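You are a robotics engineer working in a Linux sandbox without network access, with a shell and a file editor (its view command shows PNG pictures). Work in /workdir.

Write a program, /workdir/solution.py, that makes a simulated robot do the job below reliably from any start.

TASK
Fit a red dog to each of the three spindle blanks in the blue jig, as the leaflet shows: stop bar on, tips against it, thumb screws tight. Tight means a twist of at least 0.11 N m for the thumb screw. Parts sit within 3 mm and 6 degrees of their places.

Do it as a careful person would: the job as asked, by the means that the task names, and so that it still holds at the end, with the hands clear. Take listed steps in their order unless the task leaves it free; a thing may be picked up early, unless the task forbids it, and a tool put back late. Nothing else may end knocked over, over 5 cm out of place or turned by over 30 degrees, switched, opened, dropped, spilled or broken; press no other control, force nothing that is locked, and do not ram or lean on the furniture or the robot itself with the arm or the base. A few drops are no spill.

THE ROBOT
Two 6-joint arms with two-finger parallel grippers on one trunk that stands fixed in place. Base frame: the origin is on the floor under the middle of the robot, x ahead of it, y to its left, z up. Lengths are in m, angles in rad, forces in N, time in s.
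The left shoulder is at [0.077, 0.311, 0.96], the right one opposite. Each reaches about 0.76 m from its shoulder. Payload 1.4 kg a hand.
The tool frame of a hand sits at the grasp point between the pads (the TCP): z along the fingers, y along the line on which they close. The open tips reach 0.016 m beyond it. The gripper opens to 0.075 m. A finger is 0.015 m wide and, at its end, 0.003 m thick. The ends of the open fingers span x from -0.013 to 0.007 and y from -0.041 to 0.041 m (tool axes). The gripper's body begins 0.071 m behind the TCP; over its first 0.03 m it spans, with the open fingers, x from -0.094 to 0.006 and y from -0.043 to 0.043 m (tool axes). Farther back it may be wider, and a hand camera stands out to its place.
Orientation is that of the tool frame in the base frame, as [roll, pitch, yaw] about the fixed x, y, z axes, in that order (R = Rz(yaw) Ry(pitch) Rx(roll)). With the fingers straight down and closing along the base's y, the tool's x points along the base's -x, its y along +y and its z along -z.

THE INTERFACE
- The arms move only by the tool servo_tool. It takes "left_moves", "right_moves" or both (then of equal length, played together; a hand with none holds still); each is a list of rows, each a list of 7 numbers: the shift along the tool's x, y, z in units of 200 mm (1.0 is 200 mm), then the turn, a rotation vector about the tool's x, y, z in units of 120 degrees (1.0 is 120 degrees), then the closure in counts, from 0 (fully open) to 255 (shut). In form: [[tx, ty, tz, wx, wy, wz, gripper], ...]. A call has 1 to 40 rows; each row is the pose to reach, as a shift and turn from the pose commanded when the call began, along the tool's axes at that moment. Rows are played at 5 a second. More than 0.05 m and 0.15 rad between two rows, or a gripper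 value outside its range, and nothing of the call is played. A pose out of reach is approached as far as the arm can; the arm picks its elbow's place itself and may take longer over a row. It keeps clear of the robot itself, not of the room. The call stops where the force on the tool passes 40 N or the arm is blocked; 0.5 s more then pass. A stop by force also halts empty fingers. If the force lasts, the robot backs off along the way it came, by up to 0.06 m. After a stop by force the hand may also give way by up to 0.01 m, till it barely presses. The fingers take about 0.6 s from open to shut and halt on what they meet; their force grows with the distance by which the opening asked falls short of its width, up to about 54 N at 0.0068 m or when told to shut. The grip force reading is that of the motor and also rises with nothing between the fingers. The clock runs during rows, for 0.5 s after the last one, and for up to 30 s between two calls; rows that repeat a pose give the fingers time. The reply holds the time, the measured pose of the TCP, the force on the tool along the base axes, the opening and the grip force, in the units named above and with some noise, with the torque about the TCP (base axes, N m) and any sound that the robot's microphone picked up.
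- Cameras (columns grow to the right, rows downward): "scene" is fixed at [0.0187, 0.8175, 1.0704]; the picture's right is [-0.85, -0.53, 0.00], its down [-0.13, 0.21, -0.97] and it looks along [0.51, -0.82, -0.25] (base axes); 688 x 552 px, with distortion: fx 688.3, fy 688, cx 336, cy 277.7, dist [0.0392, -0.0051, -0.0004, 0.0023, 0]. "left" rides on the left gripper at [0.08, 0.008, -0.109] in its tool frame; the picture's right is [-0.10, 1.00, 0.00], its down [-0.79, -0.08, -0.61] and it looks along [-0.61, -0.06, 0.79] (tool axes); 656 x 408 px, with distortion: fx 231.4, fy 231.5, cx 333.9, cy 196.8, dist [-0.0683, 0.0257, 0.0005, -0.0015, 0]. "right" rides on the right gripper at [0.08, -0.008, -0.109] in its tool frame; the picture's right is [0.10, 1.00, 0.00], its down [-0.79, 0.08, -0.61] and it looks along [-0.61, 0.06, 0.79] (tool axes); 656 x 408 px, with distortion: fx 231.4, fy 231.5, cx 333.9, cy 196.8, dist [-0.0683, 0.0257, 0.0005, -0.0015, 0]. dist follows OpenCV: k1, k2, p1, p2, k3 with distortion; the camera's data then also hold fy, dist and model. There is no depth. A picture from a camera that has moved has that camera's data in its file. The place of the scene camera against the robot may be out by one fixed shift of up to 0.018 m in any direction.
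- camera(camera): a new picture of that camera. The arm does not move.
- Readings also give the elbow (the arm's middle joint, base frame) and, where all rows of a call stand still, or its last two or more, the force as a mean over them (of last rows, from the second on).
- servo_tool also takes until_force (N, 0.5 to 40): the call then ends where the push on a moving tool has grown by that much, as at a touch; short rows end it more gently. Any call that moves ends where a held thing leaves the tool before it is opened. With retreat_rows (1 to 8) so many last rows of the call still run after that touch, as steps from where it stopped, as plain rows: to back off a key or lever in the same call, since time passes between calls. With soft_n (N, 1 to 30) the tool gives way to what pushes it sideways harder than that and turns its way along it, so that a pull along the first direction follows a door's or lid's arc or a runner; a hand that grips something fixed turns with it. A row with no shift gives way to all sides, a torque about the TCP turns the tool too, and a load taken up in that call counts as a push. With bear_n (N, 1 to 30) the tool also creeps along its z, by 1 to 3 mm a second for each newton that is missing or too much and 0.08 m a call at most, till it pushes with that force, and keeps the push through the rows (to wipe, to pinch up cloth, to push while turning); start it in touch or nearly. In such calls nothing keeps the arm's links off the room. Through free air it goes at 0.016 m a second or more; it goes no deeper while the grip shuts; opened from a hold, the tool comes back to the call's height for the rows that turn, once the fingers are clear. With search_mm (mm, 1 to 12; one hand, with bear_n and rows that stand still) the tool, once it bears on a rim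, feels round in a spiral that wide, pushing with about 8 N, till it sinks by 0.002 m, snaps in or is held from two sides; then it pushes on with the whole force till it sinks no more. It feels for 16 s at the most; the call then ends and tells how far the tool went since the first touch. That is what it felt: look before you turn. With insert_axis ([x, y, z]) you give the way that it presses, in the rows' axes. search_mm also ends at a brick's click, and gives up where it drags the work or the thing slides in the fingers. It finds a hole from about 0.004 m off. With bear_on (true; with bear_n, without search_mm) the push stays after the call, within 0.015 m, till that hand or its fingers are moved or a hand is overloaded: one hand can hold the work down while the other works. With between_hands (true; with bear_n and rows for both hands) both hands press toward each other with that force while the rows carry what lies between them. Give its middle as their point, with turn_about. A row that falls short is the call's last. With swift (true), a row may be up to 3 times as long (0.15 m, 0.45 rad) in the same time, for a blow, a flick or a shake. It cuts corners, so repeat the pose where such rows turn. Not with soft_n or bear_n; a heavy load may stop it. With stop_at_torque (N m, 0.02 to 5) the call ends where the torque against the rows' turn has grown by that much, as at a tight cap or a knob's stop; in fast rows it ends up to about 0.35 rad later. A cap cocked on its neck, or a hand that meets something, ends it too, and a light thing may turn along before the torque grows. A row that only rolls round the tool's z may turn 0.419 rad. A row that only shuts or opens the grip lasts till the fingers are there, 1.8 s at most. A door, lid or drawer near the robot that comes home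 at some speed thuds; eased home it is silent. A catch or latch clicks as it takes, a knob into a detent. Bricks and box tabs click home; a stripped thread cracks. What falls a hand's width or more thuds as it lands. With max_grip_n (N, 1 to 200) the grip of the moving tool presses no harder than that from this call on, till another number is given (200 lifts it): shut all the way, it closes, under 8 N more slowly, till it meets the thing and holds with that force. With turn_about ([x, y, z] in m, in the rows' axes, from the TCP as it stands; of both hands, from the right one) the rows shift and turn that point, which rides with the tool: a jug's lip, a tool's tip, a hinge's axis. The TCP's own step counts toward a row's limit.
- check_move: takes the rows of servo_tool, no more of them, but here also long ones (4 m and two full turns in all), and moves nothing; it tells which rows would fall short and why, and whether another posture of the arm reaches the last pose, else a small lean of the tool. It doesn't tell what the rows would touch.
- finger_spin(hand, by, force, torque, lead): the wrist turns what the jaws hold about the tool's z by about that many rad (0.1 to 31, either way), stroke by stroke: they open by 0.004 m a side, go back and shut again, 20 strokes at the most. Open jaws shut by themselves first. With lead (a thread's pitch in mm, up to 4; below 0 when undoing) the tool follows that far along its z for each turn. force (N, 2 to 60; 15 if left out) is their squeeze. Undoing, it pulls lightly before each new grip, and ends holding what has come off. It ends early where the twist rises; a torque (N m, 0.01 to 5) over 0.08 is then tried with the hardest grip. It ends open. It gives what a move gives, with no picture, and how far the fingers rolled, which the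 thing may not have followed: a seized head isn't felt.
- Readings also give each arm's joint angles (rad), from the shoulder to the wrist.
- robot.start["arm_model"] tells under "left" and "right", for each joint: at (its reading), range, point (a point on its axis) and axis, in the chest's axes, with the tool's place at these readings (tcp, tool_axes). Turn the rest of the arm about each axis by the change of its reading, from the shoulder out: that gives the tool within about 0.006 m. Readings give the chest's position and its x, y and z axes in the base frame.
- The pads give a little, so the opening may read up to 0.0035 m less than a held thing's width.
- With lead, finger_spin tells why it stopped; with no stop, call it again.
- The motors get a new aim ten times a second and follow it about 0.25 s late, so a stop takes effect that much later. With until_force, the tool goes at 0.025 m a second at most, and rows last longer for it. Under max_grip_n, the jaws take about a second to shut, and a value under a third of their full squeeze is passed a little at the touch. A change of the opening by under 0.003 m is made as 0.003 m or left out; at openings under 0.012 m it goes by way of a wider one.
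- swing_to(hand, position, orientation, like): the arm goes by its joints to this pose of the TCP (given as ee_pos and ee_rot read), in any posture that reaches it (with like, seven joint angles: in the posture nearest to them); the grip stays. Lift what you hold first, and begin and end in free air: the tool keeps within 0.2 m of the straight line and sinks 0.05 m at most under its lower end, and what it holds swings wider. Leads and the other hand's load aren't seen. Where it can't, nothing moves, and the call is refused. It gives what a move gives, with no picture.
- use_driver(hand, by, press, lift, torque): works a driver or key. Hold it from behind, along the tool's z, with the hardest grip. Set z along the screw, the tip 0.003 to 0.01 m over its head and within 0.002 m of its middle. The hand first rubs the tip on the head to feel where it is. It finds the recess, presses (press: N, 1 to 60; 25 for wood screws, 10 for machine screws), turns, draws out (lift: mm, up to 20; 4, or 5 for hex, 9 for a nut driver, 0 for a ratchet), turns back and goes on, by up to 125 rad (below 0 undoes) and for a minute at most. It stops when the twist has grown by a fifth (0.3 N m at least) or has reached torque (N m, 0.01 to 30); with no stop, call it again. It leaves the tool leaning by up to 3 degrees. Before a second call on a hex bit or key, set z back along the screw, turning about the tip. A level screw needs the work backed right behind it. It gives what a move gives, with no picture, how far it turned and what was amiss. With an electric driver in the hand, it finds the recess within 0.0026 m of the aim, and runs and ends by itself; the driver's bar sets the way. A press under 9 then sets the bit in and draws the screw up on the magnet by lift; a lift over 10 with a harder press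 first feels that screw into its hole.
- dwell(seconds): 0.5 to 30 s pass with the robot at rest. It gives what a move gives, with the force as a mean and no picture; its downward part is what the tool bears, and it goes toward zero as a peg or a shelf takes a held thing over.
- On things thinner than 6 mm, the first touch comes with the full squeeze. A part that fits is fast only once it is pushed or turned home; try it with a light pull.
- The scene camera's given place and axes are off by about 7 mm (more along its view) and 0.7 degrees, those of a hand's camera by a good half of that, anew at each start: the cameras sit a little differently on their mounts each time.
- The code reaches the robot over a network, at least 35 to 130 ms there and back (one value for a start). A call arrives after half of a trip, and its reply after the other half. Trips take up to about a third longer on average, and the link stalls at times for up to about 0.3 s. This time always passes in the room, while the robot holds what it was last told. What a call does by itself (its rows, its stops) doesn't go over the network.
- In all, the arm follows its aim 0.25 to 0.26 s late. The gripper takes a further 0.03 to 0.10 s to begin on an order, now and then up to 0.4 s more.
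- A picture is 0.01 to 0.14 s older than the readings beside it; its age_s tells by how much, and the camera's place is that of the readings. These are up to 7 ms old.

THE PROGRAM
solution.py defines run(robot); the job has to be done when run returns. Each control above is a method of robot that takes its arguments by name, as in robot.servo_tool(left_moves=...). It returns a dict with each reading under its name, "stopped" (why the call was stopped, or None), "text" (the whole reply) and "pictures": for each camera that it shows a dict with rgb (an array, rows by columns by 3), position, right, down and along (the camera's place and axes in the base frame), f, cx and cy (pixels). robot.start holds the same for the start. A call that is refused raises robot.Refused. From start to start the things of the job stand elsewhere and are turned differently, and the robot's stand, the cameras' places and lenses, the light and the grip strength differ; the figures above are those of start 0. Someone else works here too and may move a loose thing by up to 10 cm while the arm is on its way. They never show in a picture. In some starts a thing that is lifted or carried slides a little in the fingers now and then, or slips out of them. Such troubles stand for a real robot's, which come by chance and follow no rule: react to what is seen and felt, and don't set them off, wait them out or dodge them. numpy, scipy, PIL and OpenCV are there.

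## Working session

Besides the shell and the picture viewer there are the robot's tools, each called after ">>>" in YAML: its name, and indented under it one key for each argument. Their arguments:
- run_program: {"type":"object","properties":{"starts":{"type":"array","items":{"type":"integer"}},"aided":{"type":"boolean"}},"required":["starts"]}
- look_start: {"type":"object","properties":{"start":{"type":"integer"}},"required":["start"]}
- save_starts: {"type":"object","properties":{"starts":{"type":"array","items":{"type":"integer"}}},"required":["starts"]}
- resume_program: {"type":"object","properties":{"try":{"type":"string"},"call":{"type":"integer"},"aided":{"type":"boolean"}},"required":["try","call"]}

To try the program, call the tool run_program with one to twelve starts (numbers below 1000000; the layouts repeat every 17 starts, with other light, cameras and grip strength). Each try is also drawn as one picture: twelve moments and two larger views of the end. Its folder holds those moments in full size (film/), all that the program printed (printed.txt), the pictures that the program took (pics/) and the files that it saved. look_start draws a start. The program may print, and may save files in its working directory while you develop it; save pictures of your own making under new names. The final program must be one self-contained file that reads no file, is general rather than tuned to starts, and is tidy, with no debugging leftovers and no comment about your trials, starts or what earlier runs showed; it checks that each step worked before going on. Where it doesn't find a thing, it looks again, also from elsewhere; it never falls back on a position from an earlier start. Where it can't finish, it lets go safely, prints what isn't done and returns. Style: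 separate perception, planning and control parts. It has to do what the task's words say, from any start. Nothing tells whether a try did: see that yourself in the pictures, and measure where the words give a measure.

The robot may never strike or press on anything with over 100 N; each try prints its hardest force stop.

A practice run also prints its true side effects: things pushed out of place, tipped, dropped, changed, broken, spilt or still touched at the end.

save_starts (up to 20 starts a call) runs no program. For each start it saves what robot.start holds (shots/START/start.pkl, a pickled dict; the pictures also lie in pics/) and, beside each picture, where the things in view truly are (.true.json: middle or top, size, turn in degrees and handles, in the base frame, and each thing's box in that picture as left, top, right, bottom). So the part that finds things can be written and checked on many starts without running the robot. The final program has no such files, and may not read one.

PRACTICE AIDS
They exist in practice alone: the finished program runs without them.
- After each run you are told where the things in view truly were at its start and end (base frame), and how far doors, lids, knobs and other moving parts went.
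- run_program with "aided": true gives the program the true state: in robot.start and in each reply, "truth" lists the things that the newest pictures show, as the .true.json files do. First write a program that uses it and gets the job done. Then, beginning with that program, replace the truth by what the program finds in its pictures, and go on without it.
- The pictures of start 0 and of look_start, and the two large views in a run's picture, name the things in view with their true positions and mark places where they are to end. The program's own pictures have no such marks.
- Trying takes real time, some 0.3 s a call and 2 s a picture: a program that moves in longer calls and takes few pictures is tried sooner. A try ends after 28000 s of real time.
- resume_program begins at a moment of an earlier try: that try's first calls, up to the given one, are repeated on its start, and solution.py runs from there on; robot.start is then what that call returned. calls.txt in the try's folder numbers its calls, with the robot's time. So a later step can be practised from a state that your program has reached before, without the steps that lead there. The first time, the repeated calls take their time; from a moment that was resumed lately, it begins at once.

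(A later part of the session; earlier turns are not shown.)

```bash
cd /workdir; cat src/90_job.py
```

```text
# ======================================================================================
# The job
# ======================================================================================

ATTEMPTS = 15  # at one step
TIME_LIMIT = 4500  # in seconds of the robot's clock

# A computation that fails on an unusable picture or reading counts as a setback, too.
SETBACKS = (Setback, ArithmeticError, LookupError, ValueError)


class Job(Fitter):
    """Works through the steps of the leaflet, and starts a step over after a setback.

    For the step at hand it counts setbacks and rakes, keeps the tool poses at which a part was
    taken, and counts how often the present hold has failed to seat it (fumbles).
    """

    def __init__(self, robot):
        super().__init__(robot)
        self.done, self.setbacks, self.rakes, self.fumbles = 0, 0, 0, 0
        self.dogs, self.blanks, self.tried = {}, {}, []

    def lying_in(self, place):
        """The loose parts that are at a place already, or nearly."""
        return [part for part in self.scene.loose(place.kind)
                if norm((part.pose - place.pose)[:3, 3]) < 0.025]

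    def choose(self, place):
        """The part that was last seen or handled; another one after many setbacks."""
        self.search(place.kind)
        parts = self.lying_in(place) or self.scene.loose(place.kind)
        if not parts:
            raise Setback('no %s was found' % place.kind)
        return parts[-1 - self.setbacks // 3 % len(parts)]

    def staging(self, arm, place, planned):
        """Places at which to lay the load down for a better grip, a planned one first."""
        yield from planned
        grips, obstacles = GRIPS[place.kind], self.scene.things + [FURNITURE]
        deliveries = [Deliveries(chain, place, grips, obstacles) for chain in self.chains]
        for _, aside in staging_places(self.chains, arm.held(), deliveries, obstacles):
            yield aside

    def fetch(self, part, place):
        """Takes a part up, or rakes it toward a better grip; gives any place planned on the way."""
        obstacles = self.scene.others(part) + [FURNITURE]
        k, transfer = plan_transfer(self.chains, part, place, obstacles, self.tried)
        saving = (transfer.cost if transfer else np.inf) - RAKE_COST - 2 * self.rakes
        if saving > 0:
            arm, path, cost = min(((arm, *plan_rake(arm.calibration.chain, part, obstacles))
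                                   for arm in self.arms), key=lambda plan: plan[2])
            self.scene.note('rake', arm.side, saving, cost)
            if cost < saving:
                self.rakes += 1
                self.rake(arm, part, *path)
                return []
        if transfer is None:
            raise Setback('there is no way to grip the %s' % part.kind)
        self.scene.note('plan', SIDES[k], transfer.cost, transfer.place is place, pstr(transfer.grip), list(self.chains[k].joints(transfer.tool).round(2)))
        self.tried, self.fumbles = self.tried + [transfer.tool], 0
        self.take(self.arms[k], part, transfer)
        return [] if transfer.place is place else [transfer.place]

    def put(self, place, seat):
        """Gets a part into a place, by way of the table if it needs another grip, and gives it."""
        for _ in range(5):
            planned = []
            if not any(arm.load for arm in self.arms):
                part = self.inspect(self.choose(place))
                if place.holds(part):
                    return part
                planned = self.fetch(part, place)
            arm = next((arm for arm in self.arms if arm.load), None)
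            if arm is None:
                continue
            way = self.way_in(arm, place) if self.fumbles < 2 else None
            self.fumbles += 1
            if way is None:
                self.scene.note('aside')
                self.set_aside(arm, self.staging(arm, place, planned))
                continue
            self.bring(arm, way)
            self.watch(arm, way)
            seat(arm, way)
            part = self.let_go(arm)
            seen = self.scene.track(self.both_shots(arm), part, HELD, [place.home(part.pose)])
            self.scene.note('confirm', place.kind, seen, twist_between(place.home(part.pose), part.pose))
            if seen and place.holds(part):
                return part
        raise Setback('the %s does not get into its place' % place.kind)

    def fit_bar(self):
        place = bar_place(self.scene.one('jig'))
        bar = self.put(place, self.seat_bar)
        bar.pose, bar.seated = place.home(bar.pose), True

    def fit_dog(self, slot):
        place = dog_place(self.scene.one('jig'), slot)
        dog = self.dogs[slot] = self.put(place, self.seat_dog)
        dog.pose, dog.seated = place.home(dog.pose), True

    def fit_blank(self, slot):
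        place = blank_place(self.scene.one('jig'), slot)
        blank = self.blanks[slot] = self.put(place, self.seat_blank)
        self.push_home(blank, slot)
        blank.seated = True

    def check_tip(self, slot):
        """Makes sure that a blank still lies against the bar before it is clamped."""
        blank = self.blanks[slot]
        blank.seated = blank.seated and self.is_home(blank, slot)
        if not blank.seated:
            self.fit_blank(slot)

    def fit_screw(self, slot):
        screw = self.put(screw_place(self.dogs[slot]), self.seat_screw)
        self.tighten(screw, self.dogs[slot])
        screw.seated = True

    def steps(self):
        """The name of each step, its method and that method's arguments."""
        steps = [('finding the things', self.survey), ('stop bar', self.fit_bar)]
        for stage in ({'dog': self.fit_dog}, {'blank': self.fit_blank},
                      {'tip': self.check_tip, 'thumb screw': self.fit_screw}):
            steps += [(where + ' ' + what, method, slot)
                      for where, slot in zip(('far', 'middle', 'near'), SLOT_X)
                      for what, method in stage.items()]
        return steps

    def recover(self):
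        """Gets both hands clear after a setback, an empty one first."""
        for arm in sorted(self.arms, key=lambda arm: arm.load is not None):
            with contextlib.suppress(*SETBACKS):
                self.withdraw(arm)
                if not arm.load:
                    self.park(arm)

    def work(self):
        """Does the steps in their order; gives the names of those that are not done."""
        steps = self.steps()
        while (self.done < len(steps) and self.setbacks < ATTEMPTS
               and self.link.reply['clock'] < TIME_LIMIT):
            name, method, *arguments = steps[self.done]
            try:
                method(*arguments)
                self.done, self.setbacks, self.rakes, self.tried = self.done + 1, 0, 0, []
                checkpoint(self, name.replace(' ', '_'))
            except SETBACKS as setback:
                print('%s: %s' % (name, setback))
                self.setbacks += 1
                checkpoint(self, 'setback')
                self.recover()
        return [name for name, *_ in steps[self.done:]]

    def stand_back(self):
        """Lays down whatever is still held and takes both hands clear."""
        for arm in sorted(self.arms, key=lambda arm: arm.load is None) * 2:
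            try:
                if arm.load:
                    self.set_aside(arm)
                self.park(arm)
            except SETBACKS:
                self.recover()


def run(robot):
    """Does the job, takes the hands clear and tells what is left undone."""
    job = Job(robot)
    undone = job.work()
    job.stand_back()
    print('Not done: ' + ', '.join(undone) if undone else 'All three dogs are fitted and tight.')
```

```bash
cd /workdir; cat src/40_scene.py
```

```text
# ======================================================================================
# Perception: the things on the table
# ======================================================================================

@dataclass(eq=False)
class Kind:
    """What to expect of a kind of thing.

    The attitudes are the ways in which it usually lies, and the period is the turn after which
    it looks the same. It shows at least an area of its colour, and a least quality of fit.
    """
    count: int
    colour: str
    attitudes: tuple = (np.eye(4),)
    period: float = 360 * DEG
    area: float = 0.0
    least: float = 0.45


@dataclass
class Measure:
    """A part's pose by some pictures, the quality of that fit and the edge points behind it."""
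    pose: np.ndarray
    quality: float
    support: float

    @property
    def merit(self):
        """The quality, marked down where few edge points bear it out."""
        return self.quality * self.support / (self.support + 30)


FITTINGS = {'jig': Kind(1, 'blue', area=0.004), 'leaflet': Kind(1, 'white', area=0.01),
            'dog board': Kind(1, 'wood', area=0.006), 'blank board': Kind(1, 'wood', area=0.006)}
PARTS = {'bar': Kind(1, 'yellow', (np.eye(4), turn(Y, 90 * DEG)), 180 * DEG, 4e-4, 0.68),
         'dog': Kind(3, 'red', (np.eye(4), turn(Y, 90 * DEG), turn(X, DOG_ON_EDGE)),
                     360 * DEG, 8e-5, 0.52),
         'screw': Kind(3, 'yellow', tuple(turn(Y, np.array([0, 45, 70, 93, 180]) * DEG)),
                       360 * DEG, 8e-5),
         'blank': Kind(3, 'steel', (turn(Y, 90 * DEG),), 360 * DEG, 3e-4, 0.58)}
BOARDS, LONG, ROUND = ('dog board', 'blank board'), ('bar', 'blank'), ('blank', 'screw')
CLEAR = 0.78  # the quality of a fit that leaves no doubt
SETTLED = stiffness(np.array([0.02, 0.02, 0.3]) * DEG, np.array([1, 1, 0.02]) * MM)
STRAYING_CAMERA = stiffness(0.6 * DEG, 3 * MM)
ON_TABLE = stiffness(np.array([0.02, 0.02, 10]) * DEG, np.array([15, 15, 0.02]) * MM)


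def on_level(shot, pixel, height):
    """Where a pixel's ray comes down to a height."""
    ray = shot.ray(pixel)
    return shot.eye + ray * (height - shot.eye[2]) / min(ray[2], -1e-3)


def in_work_area(point):
    return bool(np.all((point > WORKTOP.shape.low)[:2] & (point < WORKTOP.shape.high)[:2]))


def best_few(guesses, count, distance, angle):
    """The best rated of (rating, pose) pairs, leaving out those that are nearly alike."""
    kept = []
    for _, pose in sorted(guesses, key=lambda guess: -guess[0]):
        twists = [twist_between(pose, other) for other in kept]
        if all(norm(t[:3]) > angle or norm(t[3:]) > distance for t in twists):
            kept.append(pose)
            if len(kept) == count:
                break
    return kept


def try_poses(shots, kind, poses, offsets, scenery, slack):
    """Rates each pose at the best of some offsets."""
    guesses = []
    for pose in poses:
        ratings = rate_guesses(shots, Thing(kind, pose), offsets, scenery, slack)
        guesses.append((ratings.max(), shift(offsets[ratings.argmax()]) @ pose))
    return guesses


def slid(offsets, thing, slides):
    """Each of some offsets with each of some slides along a thing's length."""
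    return (slides[:, None, None] * thing.lengthwise + offsets).reshape(-1, 3)


def likeliest(fits, expected):
    """The best of some fits of a part; one that lies off the expected pose has to match better."""
    def merit(fit):
        jump = twist_between(expected, fit.poses[-1])
        doubt = min(15 * norm(jump[3:]) + 0.4 * norm(jump[:3]), 0.16)
        return fit.match[0] * fit.support[0] / (fit.support[0] + 6) - doubt

    return max(fits, key=merit)


def free_notches(things):
    """The poses of blanks in those notches of their board in which none is known to lie."""
    places = [board.pose @ shift(np.array([0, y, RACK_HEIGHT]) * MM) @ turn(Y, 90 * DEG)
              for board in things if board.kind == 'blank board' for y in RACK_Y]
    taken = [thing.middle for thing in things if thing.kind == 'blank']
    return [place for place in places if all(norm(spot - place[:3, 3]) > 0.03 for spot in taken)]


class Scene:
    """All that is known to be on the table; a held part is not among it."""

    def __init__(self):
        self.things = []

    def all(self, *kinds):
        return [thing for thing in self.things if thing.kind in kinds]

    def one(self, kind):
        return next(iter(self.all(kind)), None)

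    def loose(self, kind):
        return [part for part in self.all(kind) if not part.seated]

    def others(self, *things):
        return [thing for thing in self.things if thing not in things]

    def blobs(self, shot, kind, height):
        """Area and middle pixel of the patches of a kind's colour that nothing known explains."""
        mask = (shot.traces(kind.colour, self.things) == 1).astype(np.uint8)
        mask = cv2.morphologyEx(mask, cv2.MORPH_CLOSE, np.ones((3, 3)))
        _, _, boxes, middles = cv2.connectedComponentsWithStats(mask)
        found = []
        for count, pixel in zip(boxes[1:, cv2.CC_STAT_AREA], middles[1:]):
            if count > 25:
                point = on_level(shot, pixel, height)
                depth = (point - shot.eye) @ shot.pose[:3, 2]
                area = count * (depth / shot.lens[0, 0]) ** 2
                near = kind in FITTINGS.values() or norm(point - shot.eye) < 0.48
                if near and in_work_area(point) and area > kind.area:
                    found.append((count, pixel))
        return found

    def close_in(self, shot, name, pose, scenery):
        """Fits the jig or a board to one picture, from within a centimetre.

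        Gives the quality of the fit, the pose on the table and the pose as the camera sees it.
        """
        near = np.arange(-12, 13, 2) * MM
        _, pose = max(try_poses([shot], name, pose @ turn(Z, np.arange(-6, 7, 2) * DEG),
                                grid(near, near, [0]), scenery, 2), key=lambda guess: guess[0])
        fit = align([shot], [Thing(name, pose)], [ON_TABLE], scenery, (8, 6, 4, 3, 2, 2),
                    [10 * ROUGH_CAMERA])
        enough = fit.support[0] / (fit.support[0] + 0.05 * len(SHAPES[name].points))
        seen = inv(fit.poses[0]) @ fit.poses[1]
        colours = colour_match([shot], Thing(name, shot.pose @ seen), scenery)
        return fit.match[0] * enough * min(1.0, 0.5 + min(colours.values())), pose, seen

    def find_fittings(self, names, shot):
        """Looks for the jig, or for the boards, in each near patch of their colour."""
        if all(self.one(name) for name in names):
            return
        height, wide = TABLE_TOP + 0.02, np.arange(-90, 91, 9) * MM
        for _, pixel in sorted(self.blobs(shot, FITTINGS[names[0]], height),
                               key=lambda blob: -blob[0])[:3]:
            anchor = np.r_[on_level(shot, pixel, height)[:2], TABLE_TOP]
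            if all(self.one(name) for name in names) or norm(anchor - shot.eye) > 0.5:
                continue
            rated = []
            for name in names:
                looks = 'full ' + name if name in BOARDS else name
                poses = (shift(anchor) @ turn(Z, np.arange(0, 360, 8) * DEG)
                         @ shift(-SHAPES[name].middle * [1, 1, 0]))
                coarse = try_poses([shot], looks, poses, grid(wide, wide, [0]), self.things, 5)
                poses = best_few(coarse, 5, 1.0, 20 * DEG)
                rated += [(*self.close_in(shot, looks, pose, self.things)[:2], name)
                          for pose in poses + [pose @ turn(Z, np.pi) for pose in poses[:2]]]
            rated.sort(key=lambda entry: -entry[0])
            quality, pose, name = rated[0]
            runner_up = max(rival for rival, other, kind in rated
                            if kind != name or other[:3, 0] @ pose[:3, 0] < 0.9)
            self.note('fitting', name, quality, [(round(runner_up,2),)])
            if quality > max(0.62, runner_up + 0.06) and not self.one(name):
                self.things.append(Thing(name, pose))

    def find_leaflet(self, shots):
        """Looks for the white sheet that stands behind the work."""
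        behind = grid((0.75, 0.85), np.arange(-0.4, 0.41, 0.1), TABLE_TOP + np.array([0, 0.1, 0.2]))
        views = sorted(shots, key=lambda shot: -shot.cells(shot.pixels(behind))[2].sum())[:9]
        poses = shift([0.75, 0, TABLE_TOP]) @ turn(Z, np.arange(-35, 36, 5) * DEG)
        offsets = grid(np.arange(-150, 151, 8), np.arange(-400, 401, 12), [0]) * MM
        guesses = try_poses(views, 'leaflet', poses, offsets, self.things, 5)
        fits = [align(views, [Thing('leaflet', pose)], [ON_TABLE], self.things, (12, 9, 7, 5, 4, 3))
                for pose in best_few(guesses, 4, 0.03, 2 * DEG)]
        fit = max(fits, key=lambda fit: fit.match[0])
        self.note('leaflet', fit.match, fit.support, len(views))
        if fit.match[0] > 0.55:
            self.things.append(Thing('leaflet', fit.poses[-1]))

    def sight(self, shot, fitting, spread):
        """A fitting's pose as one picture shows it, for the calibration; None if unclear."""
        scenery = self.others(fitting)
        wide = np.linspace(-spread, spread, 2 * round(spread / 0.006) + 1)
        poses = fitting.pose @ turn(Z, np.array([-5, 0, 5]) * DEG)
        guesses = try_poses([shot], fitting.kind, poses, grid(wide, wide, [0]), scenery, 4)
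        quality, _, seen = max((self.close_in(shot, fitting.kind, pose, scenery)
                                for pose in best_few(guesses, 2, 0.012, 1)), key=lambda e: e[0])
        self.note('sight', shot.side, fitting.kind, round(quality, 2))
        if quality < 0.58:
            return None
        fit = align([shot], [fitting.at(shot.pose @ seen)], [FIXED], (), (3, 2), [ROUGH_CAMERA])
        seen = inv(fit.poses[0]) @ shot.pose @ seen
        return Sighting(shot.readings, fitting, seen, fit.weights[0])

    def register(self, shots):
        """Corrects the camera poses by the jig and the boards; a missing board is sought anew."""
        marks = self.all('jig', *BOARDS)
        fit = align(shots, marks, [FIXED if m.kind == 'jig' else SETTLED for m in marks],
                    self.others(*marks))
        gone = [mark for mark, match, support in zip(marks, fit.match, fit.support)
                if mark.kind != 'jig' and match < 0.35 and support > 0.4 * len(mark.shape.points)]
        if gone:
            self.things = self.others(*gone)
        else:
            for shot, pose, weight in zip(shots, fit.poses, fit.weights):
                shot.pose, shot.weight = pose, weight
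            for mark, pose, match in zip(marks, fit.poses[len(shots):], fit.match):
                if mark.kind in BOARDS and match > 0.6:
                    mark.pose = pose
        for shot in shots:
            self.find_fittings(BOARDS, shot)

    def measure(self, shots, part, weight=FREE, reaches=(5, 3, 2, 2)):
        """Fits a part, and rates the fit by its edges, its colour and how the part would rest."""
        scenery, colour = self.others(part), PARTS[part.kind].colour
        fit = align(shots, [part], [weight], scenery, reaches)
        part = part.at(fit.poses[-1])
        traces = np.full(10, UNTOLD)
        for shot in shots:
            points = painted_points(shot, part, scenery + shot.bystanders)[colour]
            near = cv2.dilate(shot.traces(colour, scenery), np.ones((3, 3)))
            traces = np.r_[traces, shot.sample(near, points)]
        share = np.average(traces, weights=np.where(traces == UNTOLD, 0.25, 1))
        quality = fit.match[0] * min(1.0, share / 0.75)
        skin, in_hole = skin_of([part]), part.kind not in LONG and part.pose[2, 2] > 0.9
        sunk = -distances(skin, [FURNITURE] + ([] if in_hole else self.all(*FITTINGS)), 0.0).min()
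        afloat = distances(skin, scenery + [FURNITURE], 0.02).min()
        quality *= np.interp(max(sunk, afloat / 2) / MM, (2.5, 7), (1, 0.6))
        return Measure(part.pose, quality, fit.support[0])

    def shows(self, shot, part):
        """Whether enough of a part is in view to track it."""
        return len(outline(shot, shot.pose, part, self.others(part))[0]) > 50

    def locate(self, shot, scenery=()):
        """Corrects a camera's pose by the jig, what is seated on it and the boards."""
        seated = [part for part in self.all('bar', 'dog', 'blank') if part.seated]
        marks = self.all('jig', *BOARDS) + seated
        scenery, start = self.others(*marks) + list(scenery), shot.pose
        weights = [SETTLED if mark.kind in BOARDS else FIXED for mark in marks]

        def fit_from(pose):
            shot.pose = pose
            fit = align([shot], marks, weights, scenery, (6, 4, 3, 2, 2), [STRAYING_CAMERA])
            jump = norm((fit.poses[0] - start)[:3, 3])
            return fit.match @ fit.support / (fit.support.sum() + 25) - 10 * jump, fit

        fits = [fit_from(start)]
        if fits[0][0] < 0.7 and fits[0][1].support.sum() > 80:
            offsets = grid(*[np.arange(-10, 11, 2) * MM] * 3)
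            ratings = sum(rate_guesses([shot], mark, offsets, self.others(mark), 2)
                          for mark in marks[:3])
            fits += map(fit_from, best_few(zip(ratings, shift(-offsets) @ start), 3, 0.005, 1))
        match, fit = max(fits, key=lambda entry: entry[0])
        self.note('locate', shot.side, [m for m, _ in fits], fit.support, twist_between(start, fit.poses[0]))
        if match > 0.5:
            shot.pose, shot.weight = fit.poses[0], fit.weights[0]
        else:
            shot.pose, shot.weight = start, STRAYING_CAMERA

    def track(self, shots, part, weight, others=()):
        """Fits a part from where it is expected, or from other poses; tells whether it is seen."""
        scenery = self.others(part)
        fits = [align(shots, [part], [weight], scenery, (3, 3, 2, 2))]
        if fits[0].match[0] < 0.85:
            near = np.arange(-6, 7, 1.5) * MM
            slides = [-48, -36, -24, -12, 12, 24, 36, 48] if part.kind in LONG else []
            poses = [part.pose, *others, *shift(np.outer(slides, part.lengthwise) * MM) @ part.pose]
            guesses = try_poses(shots, part.kind, poses, grid(near, near, near), scenery, 1)
            fits += [align(shots, [part.at(pose)], [weight], scenery, (3, 3, 2, 2))
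                     for pose in best_few(guesses, 4, 0.002, 3 * DEG)]
        fit = likeliest(fits, part.pose)
        self.note('track', part.kind, [(f.match[0].round(2), f.support[0]) for f in fits], twist_between(part.pose, fit.poses[-1]))
        if fit.match[0] < 0.5 or fit.support[0] < 20:
            return False
        part.pose = fit.poses[-1]
        for shot, pose in zip(shots, fit.poses):
            shot.pose = pose
        return True

    def gauge_along(self, shots, part, pose, slides):
        """Moves a part to the likeliest of some slides along a pose's z, and gives that slide."""
        for shot in shots:
            self.locate(shot)
        offsets = np.outer(slides, pose[:3, 2])
        slide = slides[rate_guesses(shots, part.at(pose), offsets, self.others(part), 1).argmax()]
        part.pose = pose @ shift(slide * Z)
        return slide

    def spot(self, shot, pixel, shots, colour):
        """The point on a pixel's ray that has a colour in all pictures that show it."""
        points = np.array([on_level(shot, pixel, TABLE_TOP + h) for h in np.arange(4, 110, 2) * MM])
        free = np.min([t.shape.distances(carry(inv(t.pose), points), 0.05)
                       for t in self.all(*FITTINGS) + [FURNITURE]], axis=0)
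        votes = np.where(unhidden(shot.eye, points, self.all(*FITTINGS)) & (free > 2 * MM), 0, -9.0)
        votes -= np.abs(free - 11 * MM) / 0.05
        for other in shots:
            row, column, inside = other.cells(other.pixels(points))
            density = cv2.GaussianBlur(other.colour(colour).astype(np.float32), (0, 0), 4)
            seen = inside & unhidden(other.eye, points, self.all(*FITTINGS))
            votes += np.where(seen, density[row, column], 0.3)
        return points[votes.argmax()]

    def resting_guesses(self, name, anchor, shots):
        """Poses near a point in the attitudes in which a kind of part usually lies."""
        kind, guesses = PARTS[name], []
        near, wide = np.arange(-4, 5, 2) * MM, np.arange(-8, 9, 2) * MM
        yaw_step, travel, slack = (6 * DEG, 48, 3) if name in LONG else (15 * DEG, 12, 1)
        slides = np.arange(-travel, travel + 1, 4) * MM
        for attitude in kind.attitudes:
            upright_screw = name == 'screw' and abs(attitude[2, 2]) > 0.99
            yaws = [0.0] if upright_screw else np.arange(0, kind.period, yaw_step)
            for pose in shift(anchor) @ turn(Z, yaws) @ attitude:
                offsets = (grid(wide, wide, wide[1:-1]) if name == 'screw'
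                           else slid(grid(near, near, near[::2]), Thing(name, pose), slides))
                guesses += try_poses(shots, name, [pose], offsets, self.things, slack)
        return best_few(guesses, 5, 0.01, 25 * DEG)

    def tumbled_guesses(self, name, anchor, shots):
        """Poses of any attitude near a point, bred to cover a part's traces in all pictures."""
        random, shape, colour = np.random.default_rng(0), SHAPES[name], PARTS[name].colour
        points, owners = SKINS[name]
        points = random.choice(points[np.array(shape.colours)[owners] == colour], 32)
        maps = [cv2.GaussianBlur(shot.traces(colour, self.things), (0, 0), 1) for shot in shots]

        def cover(spots):
            above = spots[..., 2] > TABLE_TOP - 3 * MM
            return above * sum(shot.sample(traces, spots) for shot, traces in zip(shots, maps))

        def fittest(broods, count):
            ratings = np.array([cover(carry_all(brood, points)).mean(1) for brood in broods])
            best = np.arange(len(broods))[:, None], np.argsort(-ratings)[:, :count]
            return ratings[best].ravel(), broods[best].reshape(-1, 4, 4)

        extent = np.minimum(shape.size + 0.01, (1, 1, 0.05))
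        seeds = anchor + random.uniform(-1, 1, (100000, 3)) * extent
        seeds = seeds[np.argsort(-cover(seeds))[:3000]]
        seeds = seeds[np.argsort(distances(seeds, self.things, 0.0) < -MM, kind='stable')[:400]]
        spins = Rotation.from_quat(random.normal(size=(40000, 4))).as_rotvec().reshape(10, 4000, 3)
        ratings, poses = fittest(shift(random.choice(seeds, (10, 4000))) @ turn(spins)
                                 @ shift(-random.choice(points, (10, 4000))), 12)
        strides = np.clip((shape.high - shape.low) / 0.03, 1, 3)
        for spread in np.array([6, 5, 4, 3, 2, 1.5, 1]) * MM:
            sizes = np.linspace(0, spread, 50)[:, None]
            steps, spins = random.normal(size=(2, len(poses), 50, 3)) * sizes
            broods = poses[:, None] @ shift(steps * strides) @ turn(spins / shape.size)
            ratings, poses = fittest(broods, 1)
        if name in ROUND:
            axes, middles = poses[:, :3, 2], poses[:, :3, 3]
            poses = shift(middles) @ turn(Z, heading(axes)) @ turn(Y, angle_between(axes, Z))
        return best_few(zip(ratings, poses), 12, 0.008, 20 * DEG)

    def varied_guesses(self, name, pose, shots):
        """The likeliest poses among some that are a little turned from a pose, or end for end."""
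        near = np.array([-2, 0, 2]) * MM
        steps = np.array([-1, 0, 1]) * min(0.005 / SHAPES[name].size, 14 * DEG)
        turns = turn(grid(steps, steps, [0] if name in ROUND else steps * 2))
        if name == 'blank':
            turns = np.r_[turns, turn(X, [np.pi])]
        slides = np.arange(-12, 13, 3) * MM if name in LONG else np.zeros(1)
        offsets = slid(grid(near, near, near), Thing(name, pose), slides)
        guesses = try_poses(shots, name, pose @ turns, offsets, self.things, 1)
        return best_few(guesses, 4, 0.002, 2 * DEG)

    def best_fit(self, name, poses, shots, rivals=()):
        """The best of the fits that start from some poses, and of some rival fits."""
        fits = [self.measure(shots, Thing(name, pose), reaches=(7, 5, 3, 2, 2)) for pose in poses]
        return max([*rivals, *fits], key=lambda fit: fit.merit)

    def recognise(self, name, anchor, shots, expected=()):
        """The best fit of a part near a point; ever wider guesses are tried while it is unclear."""
        fit = self.best_fit(name, [*expected, *self.resting_guesses(name, anchor, shots)], shots)
        if fit.quality < CLEAR and name != 'screw':
            fit = self.best_fit(name, self.tumbled_guesses(name, anchor, shots), shots, [fit])
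        for _ in range(3):
            if 0.3 < fit.quality < CLEAR:
                last = fit
                fit = self.best_fit(name, self.varied_guesses(name, fit.pose, shots), shots, [fit])
                if fit.merit < last.merit + 0.01:
                    break
        return fit

    def adopt(self, name, fit):
        """Takes a part in if its fit is good enough, and gives it."""
        self.note('adopt', name, fit.quality, fit.support, pstr(fit.pose))
        if fit.quality < PARTS[name].least or fit.support < 50 or not in_work_area(fit.pose[:3, 3]):
            return None
        self.things.append(Thing(name, fit.pose))
        return self.things[-1]

    def find_parts(self, name, shots, wanted):
        """Looks for parts of a kind until the scene has the wanted number."""
        kind, tried = PARTS[name], []
        for _ in range(6):
            if len(self.all(name)) >= wanted:
                return
            blobs = sorted(((count, shot, pixel) for shot in shots
                            for count, pixel in self.blobs(shot, kind, TABLE_TOP + 0.02)),
                           key=lambda blob: -blob[0])
            anchors = (self.spot(shot, pixel, shots, kind.colour) for _, shot, pixel in blobs)
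            anchor = next((a for a in anchors if all(norm(a - b) > 0.012 for b in tried)), None)
            if anchor is None:
                return
            tried.append(anchor)
            self.adopt(name, self.recognise(name, anchor, self.best_views(anchor, shots)))

    def best_views(self, point, shots, count=3):
        """The nearest shots that show a point."""
        showing = [shot for shot in shots if shot.cells(shot.pixels(point))[2]
                   and unhidden(shot.eye, point[None] + 5 * MM * Z, self.all(*FITTINGS))[0]]
        return sorted(showing or shots, key=lambda shot: norm(shot.eye - point))[:count]

    def find_racked_blanks(self, shots, wanted):
        """Looks for blanks, either way round, in the notches of their board."""
        for place in free_notches(self.things):
            if len(self.all('blank')) < wanted:
                views = self.best_views(place[:3, 3], shots)
                slides = np.arange(-30, 31, 2)[:, None] * MM * place[:3, 2]
                guesses = try_poses(views, 'blank', [place, place @ turn(X, np.pi)], slides,
                                    self.things, 1)
                self.adopt('blank', self.best_fit('blank', [pose for _, pose in guesses], views))

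    def update(self, shots, wanted):
        """Brings the scene up to date with new pictures; wanted tells the parts not in a hand."""
        self.register(shots)
        for part in self.all(*PARTS):
            views = [shot for shot in shots if norm(shot.eye - part.middle) < 0.32]
            if views and not part.seated:
                fit = self.measure(views, part)
                if fit.support > 80 and fit.quality < 0.35:
                    self.things.remove(part)
                elif fit.support > 80 and fit.quality > 0.5 and len(views) > 1:
                    part.pose = fit.pose
        self.find_racked_blanks(shots, wanted['blank'])
        for name in PARTS:
            self.find_parts(name, shots, wanted[name])
```

```bash
cd /workdir; cat src/30_vision.py
```

```text
# ======================================================================================
# Perception: pictures and outlines
# ======================================================================================

def stiffness(turns, shifts):
    """The weight matrix of a belief in a pose, from its standard deviations."""
    return np.diag(1 / np.r_[np.broadcast_to(turns, 3), np.broadcast_to(shifts, 3)] ** 2)


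FREE = stiffness(20 * DEG, 15 * MM)
FIXED = stiffness(0.001 * DEG, 0.001 * MM)
EDGE_NOISE = 1.0  # in pixels
SECTORS = 8  # edge directions that are told apart
UNTOLD = 0.375  # the trace of a colour where a picture cannot tell, between 0 and 1


def disc(radius):
    return cv2.getStructuringElement(cv2.MORPH_ELLIPSE, (2 * radius + 1,) * 2)


def colour_mask(image, name):
    """The pixels that have a named colour, whatever their brightness."""
    red, green, blue = np.moveaxis(cv2.GaussianBlur(image, (0, 0), 0.7) + 2, -1, 0)
    top = np.maximum(np.maximum(red, green), blue)
    low = np.minimum(np.minimum(red, green), blue)
    yellow = (np.minimum(red, green) - blue > 0.45 * top) & (red > 0.95 * green) & (top > 25)
    scarlet = (red > 1.75 * green) & (red > 1.75 * blue) & (top > 25)
    grey = top - low < 0.25 * top
    return {'yellow': yellow, 'red': scarlet,
            'blue': (blue > 1.45 * red) & (blue > 1.12 * green) & (top > 25),
            'wood': (red > 1.08 * green) & (red > 1.3 * blue) & (top > 25) & ~yellow & ~scarlet,
            'white': grey & (top > 70), 'steel': (top - low < 0.18 * top) & (top > 45)}[name]


class Shot:
    """One picture of a hand camera, with the belief in where that camera was."""

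    def __init__(self, picture, side, readings, gap, bystanders):
        self.side, self.readings, self.gap, self.bystanders = side, readings, gap, bystanders
        self.rgb = np.asarray(picture['rgb'], np.uint8)
        self.lens = np.array([[picture['f'], 0, picture['cx']],
                              [0, picture.get('fy', picture['f']), picture['cy']], [0, 0, 1.0]])
        self.distortion = np.array(picture.get('dist', np.zeros(5)), float)
        self.pose, self.weight = np.eye(4), FIXED
        self.covered = np.zeros(self.rgb.shape[:2], bool)

    @property
    def eye(self):
        return self.pose[:3, 3]

    @functools.lru_cache(3)
    def image(self):
        return self.rgb.astype(np.float32)

    @functools.lru_cache(60)
    def colour(self, name):
        return colour_mask(self.image(), name)

    def pixels(self, points, pose=None):
        """Pixels of base frame points; far outside the picture for those behind the lens."""
        pose = self.pose if pose is None else pose
        local = (points - pose[:3, 3]) @ pose[:3, :3]
        depth = np.maximum(local[..., 2], 1e-3)
        x, y = np.clip(local[..., 0] / depth, -2.5, 2.5), np.clip(local[..., 1] / depth, -2.5, 2.5)
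        k1, k2, p1, p2, k3 = self.distortion
        r2 = x * x + y * y
        gain = 1 + r2 * (k1 + r2 * (k2 + r2 * k3))
        bent = np.stack([x * gain + 2 * p1 * x * y + p2 * (r2 + 2 * x * x),
                         y * gain + p1 * (r2 + 2 * y * y) + 2 * p2 * x * y], -1)
        pixels = bent * np.diag(self.lens)[:2] + self.lens[:2, 2]
        return np.where(local[..., 2:] > 0.015, pixels, -1e4)

    def ray(self, pixel):
        """The direction in which a pixel looks, in the base frame."""
        flat = cv2.undistortPoints(np.array([[pixel]], float), self.lens, self.distortion).ravel()
        return unit(self.pose[:3, :3] @ np.r_[flat, 1])

    def cells(self, pixels):
        """Row and column of each pixel, and whether it is in the open part of the picture."""
        height, width = self.covered.shape
        column = np.clip(np.rint(pixels[..., 0]), 0, width - 1).astype(int)
        row = np.clip(np.rint(pixels[..., 1]), 0, height - 1).astype(int)
        inside = (column > 2) & (column < width - 3) & (row > 2) & (row < height - 3)
        return row, column, inside & ~self.covered[row, column]

    def silhouette(self, things, swell, colours=None):
        """The pixels that some things, or their solids of some colours, take up; swollen a bit."""
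        mask = np.zeros(self.covered.shape, np.uint8)
        for thing in things:
            points, owners = SKINS[thing.kind]
            for owner, colour in enumerate(thing.shape.colours):
                if colours is None or colour in colours:
                    pixels = self.pixels(carry(thing.pose, points[owners == owner]))
                    pixels = pixels[np.abs(pixels).max(1) < 900].round().astype(np.int32)
                    if len(pixels) > 2:
                        cv2.fillConvexPoly(mask, cv2.convexHull(pixels), 1)
        return cv2.dilate(mask, disc(swell)) > 0

    def traces(self, colour, scenery):
        """1 where a colour shows that the scenery does not explain, 0 where it does not show."""
        shown = self.colour(colour).astype(np.uint8)
        explained = self.silhouette(scenery, 4, [colour]) | self.silhouette(scenery, 12, ['white'])
        if colour == 'steel':
            shown = cv2.dilate(shown, disc(1))
            explained |= cv2.erode(self.silhouette([WORKTOP], 0).astype(np.uint8), disc(8)) == 0
            jigs = [thing for thing in scenery if thing.kind == 'jig']
            explained |= self.silhouette(jigs, 4, [None])
        untold = self.covered | self.silhouette(self.bystanders, 4) | explained & (shown > 0)
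        return np.where(untold, np.float32(UNTOLD), shown)

    def sample(self, values, points):
        """A map's values where some points appear."""
        row, column, inside = self.cells(self.pixels(points))
        return np.where(inside, values[row, column], UNTOLD)

    @functools.lru_cache(9)
    def edge_maps(self, slack):
        """For each sector of directions: is there an edge that way within some pixels?"""
        smooth = cv2.GaussianBlur(self.image(), (0, 0), 0.8)
        du, dv = cv2.Sobel(smooth, -1, 1, 0) / 8, cv2.Sobel(smooth, -1, 0, 1) / 8
        slopes = [norm(du * np.float32(np.cos(a)) + dv * np.float32(np.sin(a)), axis=2)
                  for a in np.arange(SECTORS) * np.pi / SECTORS]
        maps = []
        for k, slope in enumerate(slopes):
            sharp = np.maximum(slope - slopes[k - SECTORS // 2] - 0.5, 0)
            near = cv2.dilate(sharp / (sharp + 4), disc(slack))
            maps.append((255 * cv2.GaussianBlur(near, (0, 0), 0.5 + slack / 2)).astype(np.uint8))
        return np.array(maps)

    def find_edges(self, pixels, normals, reach, shiny, knurled):
        """The offset along each normal to the likeliest edge, and that edge's clarity.

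        shiny is 1 or -1 where a steel rod lies that way along the normal. Its highlights pass
        for edges, so only hue counts in a wide search and wherever it gets brighter inward.
        On a knurled flank the grooves do, so changes of shade count for little.
        """
        steps = np.arange(-reach - 1.5, reach + 1.51, 0.5)
        tangents = normals @ [[0, -1], [1, 0]]
        profile = 0
        for aside in (-1, 0, 1):
            spots = (pixels + aside * tangents)[:, None] + steps[:, None] * normals[:, None]
            profile = profile + cv2.remap(self.image(), spots.astype(np.float32), None,
                                          cv2.INTER_CUBIC, borderMode=cv2.BORDER_REPLICATE) / 3
        change = profile[:, 3:] - profile[:, :-3]
        brighter = change.mean(2, keepdims=True)
        glare = brighter * shiny[:, None, None] > 0 if reach < 3 else shiny.any()
        change = np.where(glare, 1.8 * change - 1.75 * brighter, change)
        hue = unit(profile[knurled, 3:] + profile[knurled, :-3])
        shading = hue * np.sum(change[knurled] * hue, axis=2, keepdims=True)
        change[knurled] = 1.8 * change[knurled] - 1.75 * shading
        slope = norm(change, axis=2) / 1.5
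        middles = (steps[4:-1] + steps[1:-4]) / 2
        before, here, after = slope[:, :-2], slope[:, 1:-1], slope[:, 2:]
        offsets = middles + 0.25 * (before - after) / np.minimum(before - 2 * here + after, -1e-6)
        merit = ((here >= before) & (here > after) & (here > 2)) * here / (here + 12)
        merit = merit * np.exp(-0.5 * (middles / (0.8 * reach)) ** 2)
        best = np.arange(len(pixels)), merit.argmax(1)
        found = merit[best] > 0
        return np.where(found, offsets[best], 0), found * here[best] ** 2 / (here[best] ** 2 + 64)


def unhidden(eye, points, things, owner=None):
    """Which points, of an owner or of none, can be seen from an eye past some things."""
    seen = np.ones(len(points), bool)
    for thing in ([owner] if owner else []) + things:
        rays = points[seen] - eye
        to_middle = thing.middle - eye
        along = np.clip(rays @ to_middle / (np.sum(rays ** 2, axis=1) + 1e-12), 0, 1)
        if (norm(along[:, None] * rays - to_middle, axis=1) < thing.shape.size).any():
            back = inv(thing.pose)
            swell = 0.7 * MM if 'finger' in thing.kind and thing is not owner else -0.15 * MM
            seen[seen] = ~thing.shape.hides(carry(back, eye), carry(back, points[seen]), swell)
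    return seen


def outline(shot, view, thing, blockers, crop=True):
    """A thing's visible edge points from a camera pose, with their pixels, normals and numbers."""
    eye = view[:3, 3]
    points = carry(thing.pose, thing.shape.edge_points(carry(inv(thing.pose), eye)))
    pixels = shot.pixels(points, view)
    chosen = np.nonzero(shot.cells(pixels)[2] if crop else pixels[:, 0] > -1e3)[0]
    chosen = chosen[unhidden(eye, points[chosen], blockers, thing)]
    ahead = points[chosen] + 1e-4 * thing.shape.directions[chosen] @ thing.pose[:3, :3].T
    normals = unit(shot.pixels(ahead, view) - pixels[chosen]) @ [[0, 1], [-1, 0]]
    return points[chosen], pixels[chosen], normals, chosen


def uncrowded(pixels, normals, strokes):
    """Which edge points have no other edge running close beside them."""
    clear = np.ones(len(pixels), bool)
    if len(pixels):
        pairs = cKDTree(pixels).query_pairs(4.0, output_type='ndarray')
        a, b = np.r_[pairs, pairs[:, ::-1]].T
        step = pixels[b] - pixels[a]
        beside = np.abs(np.sum(step * normals[a], axis=1))
        parallel = np.abs(np.sum(normals[a] * normals[b], axis=1)) > 0.8
        clear[a[(strokes[a] != strokes[b]) & parallel & (beside > 0.3) & (beside < 2.2)
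                & (np.sum(step ** 2, axis=1) - beside ** 2 < 4)]] = False
    return clear


@dataclass
class Fit:
    """Poses and weights of the shots and then the things, and how well each thing matched."""
    poses: list
    weights: list
    match: np.ndarray
    support: np.ndarray


def edge_evidence(shot, view, thing, blockers, reach):
    """Compares a thing's outline from a camera pose with the edges within a reach (pixels).

    Gives, for each visible edge point, how twists of camera and thing move it across its edge,
    the offset to the edge that was found, and that edge's clarity; None if too few are visible.
    """
    points, pixels, normals, chosen = outline(shot, view, thing, blockers)
    if reach < 3:
        kept = uncrowded(pixels, normals, thing.shape.numbers[chosen])
        points, pixels, normals, chosen = points[kept], pixels[kept], normals[kept], chosen[kept]
    if len(points) < 3:
        return None
    shiny = -np.sign(thing.shape.radii[chosen]) * (thing.kind == 'blank')
    knurled = (np.abs(thing.shape.radii[chosen]) > 0.01) & (thing.kind == 'screw')
    slope = np.stack([np.sum((shot.pixels(points + 1e-5 * axis, view) - pixels) * normals, axis=1)
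                      / 1e-5 for axis in (X, Y, Z)], 1)
    effect = np.c_[-np.cross(points - view[:3, 3], slope), -slope,
                   np.cross(points - thing.pose[:3, 3], slope), slope]
    return effect, *shot.find_edges(pixels, normals, reach, shiny, knurled)


def align(shots, things, weights, scenery=(), reaches=(5, 3, 2, 2), shot_weights=None):
    """Moves cameras and things until the things' outlines lie on the edges in the pictures.

    The weights hold them back at their present poses. The scenery only blocks the view.
    There is one round for each of the reaches, within which edges are looked for.
    """
    beliefs = [body.pose for body in list(shots) + list(things)]
    poses = list(beliefs)
    size = 6 * len(poses)
    prior = np.zeros((size, size))
    for k, weight in enumerate(list(shot_weights or [s.weight for s in shots]) + list(weights)):
        prior[6 * k:6 * k + 6, 6 * k:6 * k + 6] = weight
    for reach in reaches:
        placed = [thing.at(pose) for thing, pose in zip(things, poses[len(shots):])]
        blocks = []
        for (s, shot), (t, thing) in itertools.product(enumerate(shots), enumerate(placed)):
            blockers = placed[:t] + placed[t + 1:] + list(scenery) + shot.bystanders
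            evidence = edge_evidence(shot, poses[s], thing, blockers, reach)
            if evidence:
                first = 6 * (len(shots) + t)
                blocks.append((t, np.r_[6 * s:6 * s + 6, first:first + 6], *evidence))
        pull = prior @ np.concatenate([twist_between(*pair) for pair in zip(poses, beliefs)])
        step = np.zeros(size)
        for width in reach / np.array([1, 2, 3, 4]):
            total, push = prior.copy(), pull.copy()
            for _, columns, effect, offsets, clarity in blocks:
                trust = clarity / (1 + ((offsets - effect @ step[columns]) / width) ** 2) ** 2
                weighted = effect.T * trust / EDGE_NOISE ** 2
                total[np.ix_(columns, columns)] += weighted @ effect
                push[columns] += weighted @ offsets
            step = np.linalg.solve(total, push)
        poses = [nudge(pose, twist) for pose, twist in zip(poses, step.reshape(-1, 6))]
    hits, support = np.zeros(len(things)), np.zeros(len(things))
    for t, columns, effect, offsets, clarity in blocks:
        hits[t] += np.sum((np.abs(offsets - effect @ step[columns]) < 0.8) & (clarity > 0.1))
        support[t] += len(offsets)
    spread = inv(total)
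    return Fit(poses, [inv(spread[k:k + 6, k:k + 6]) for k in range(0, size, 6)],
               hits / np.maximum(support, 1), support)


def painted_points(shot, thing, blockers):
    """Visible points of a thing's coloured faces, by colour."""
    points, owners = SKINS[thing.kind]
    points = carry(thing.pose, points)
    colours = np.array(thing.shape.colours)[owners]
    seen = unhidden(shot.eye, points, blockers, thing)
    return {name: points[seen & (colours == name)] for name in set(thing.shape.colours) - {None}}


def colour_match(shots, thing, scenery):
    """For each of a thing's colours, the share of its visible surface that has that colour."""
    counts = {}
    for shot in shots:
        for name, points in painted_points(shot, thing, scenery + shot.bystanders).items():
            row, column, inside = shot.cells(shot.pixels(points))
            near = cv2.dilate(shot.colour(name).astype(np.uint8), np.ones((3, 3)))
            hits = near[row, column][inside].sum()
            counts[name] = counts.get(name, 0) + np.array([hits, inside.sum()])
    return {name: (hits + 1) / (count + 3) for name, (hits, count) in counts.items()}


def rate_guesses(shots, thing, offsets, scenery, slack):
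    """How well a thing matches the pictures when it is shifted by each of some offsets."""
    edge_sum, edge_count, colour_sum, colour_count = np.zeros((4, len(offsets)))
    for shot in shots:
        blockers = scenery + shot.bystanders
        points, _, normals, _ = outline(shot, shot.pose, thing, blockers, crop=False)
        thin = slice(None, None, len(points) // 150 + 1)
        sector = np.rint(heading(normals[thin]) / np.pi * SECTORS).astype(int) % SECTORS
        row, column, inside = shot.cells(shot.pixels(points[thin] + offsets[:, None]))
        edge_sum += np.sum(shot.edge_maps(slack)[sector, row, column] * inside, axis=1) / 255
        edge_count += inside.sum(1)
        for name, points in painted_points(shot, thing, blockers).items():
            thin = slice(None, None, len(points) // 80 + 1)
            row, column, inside = shot.cells(shot.pixels(points[thin] + offsets[:, None]))
            colour_sum += np.sum(shot.colour(name)[row, column] & inside, axis=1)
            colour_count += inside.sum(1)
    return edge_sum / (edge_count + 15) + 0.6 * colour_sum / (colour_count + 8)
```

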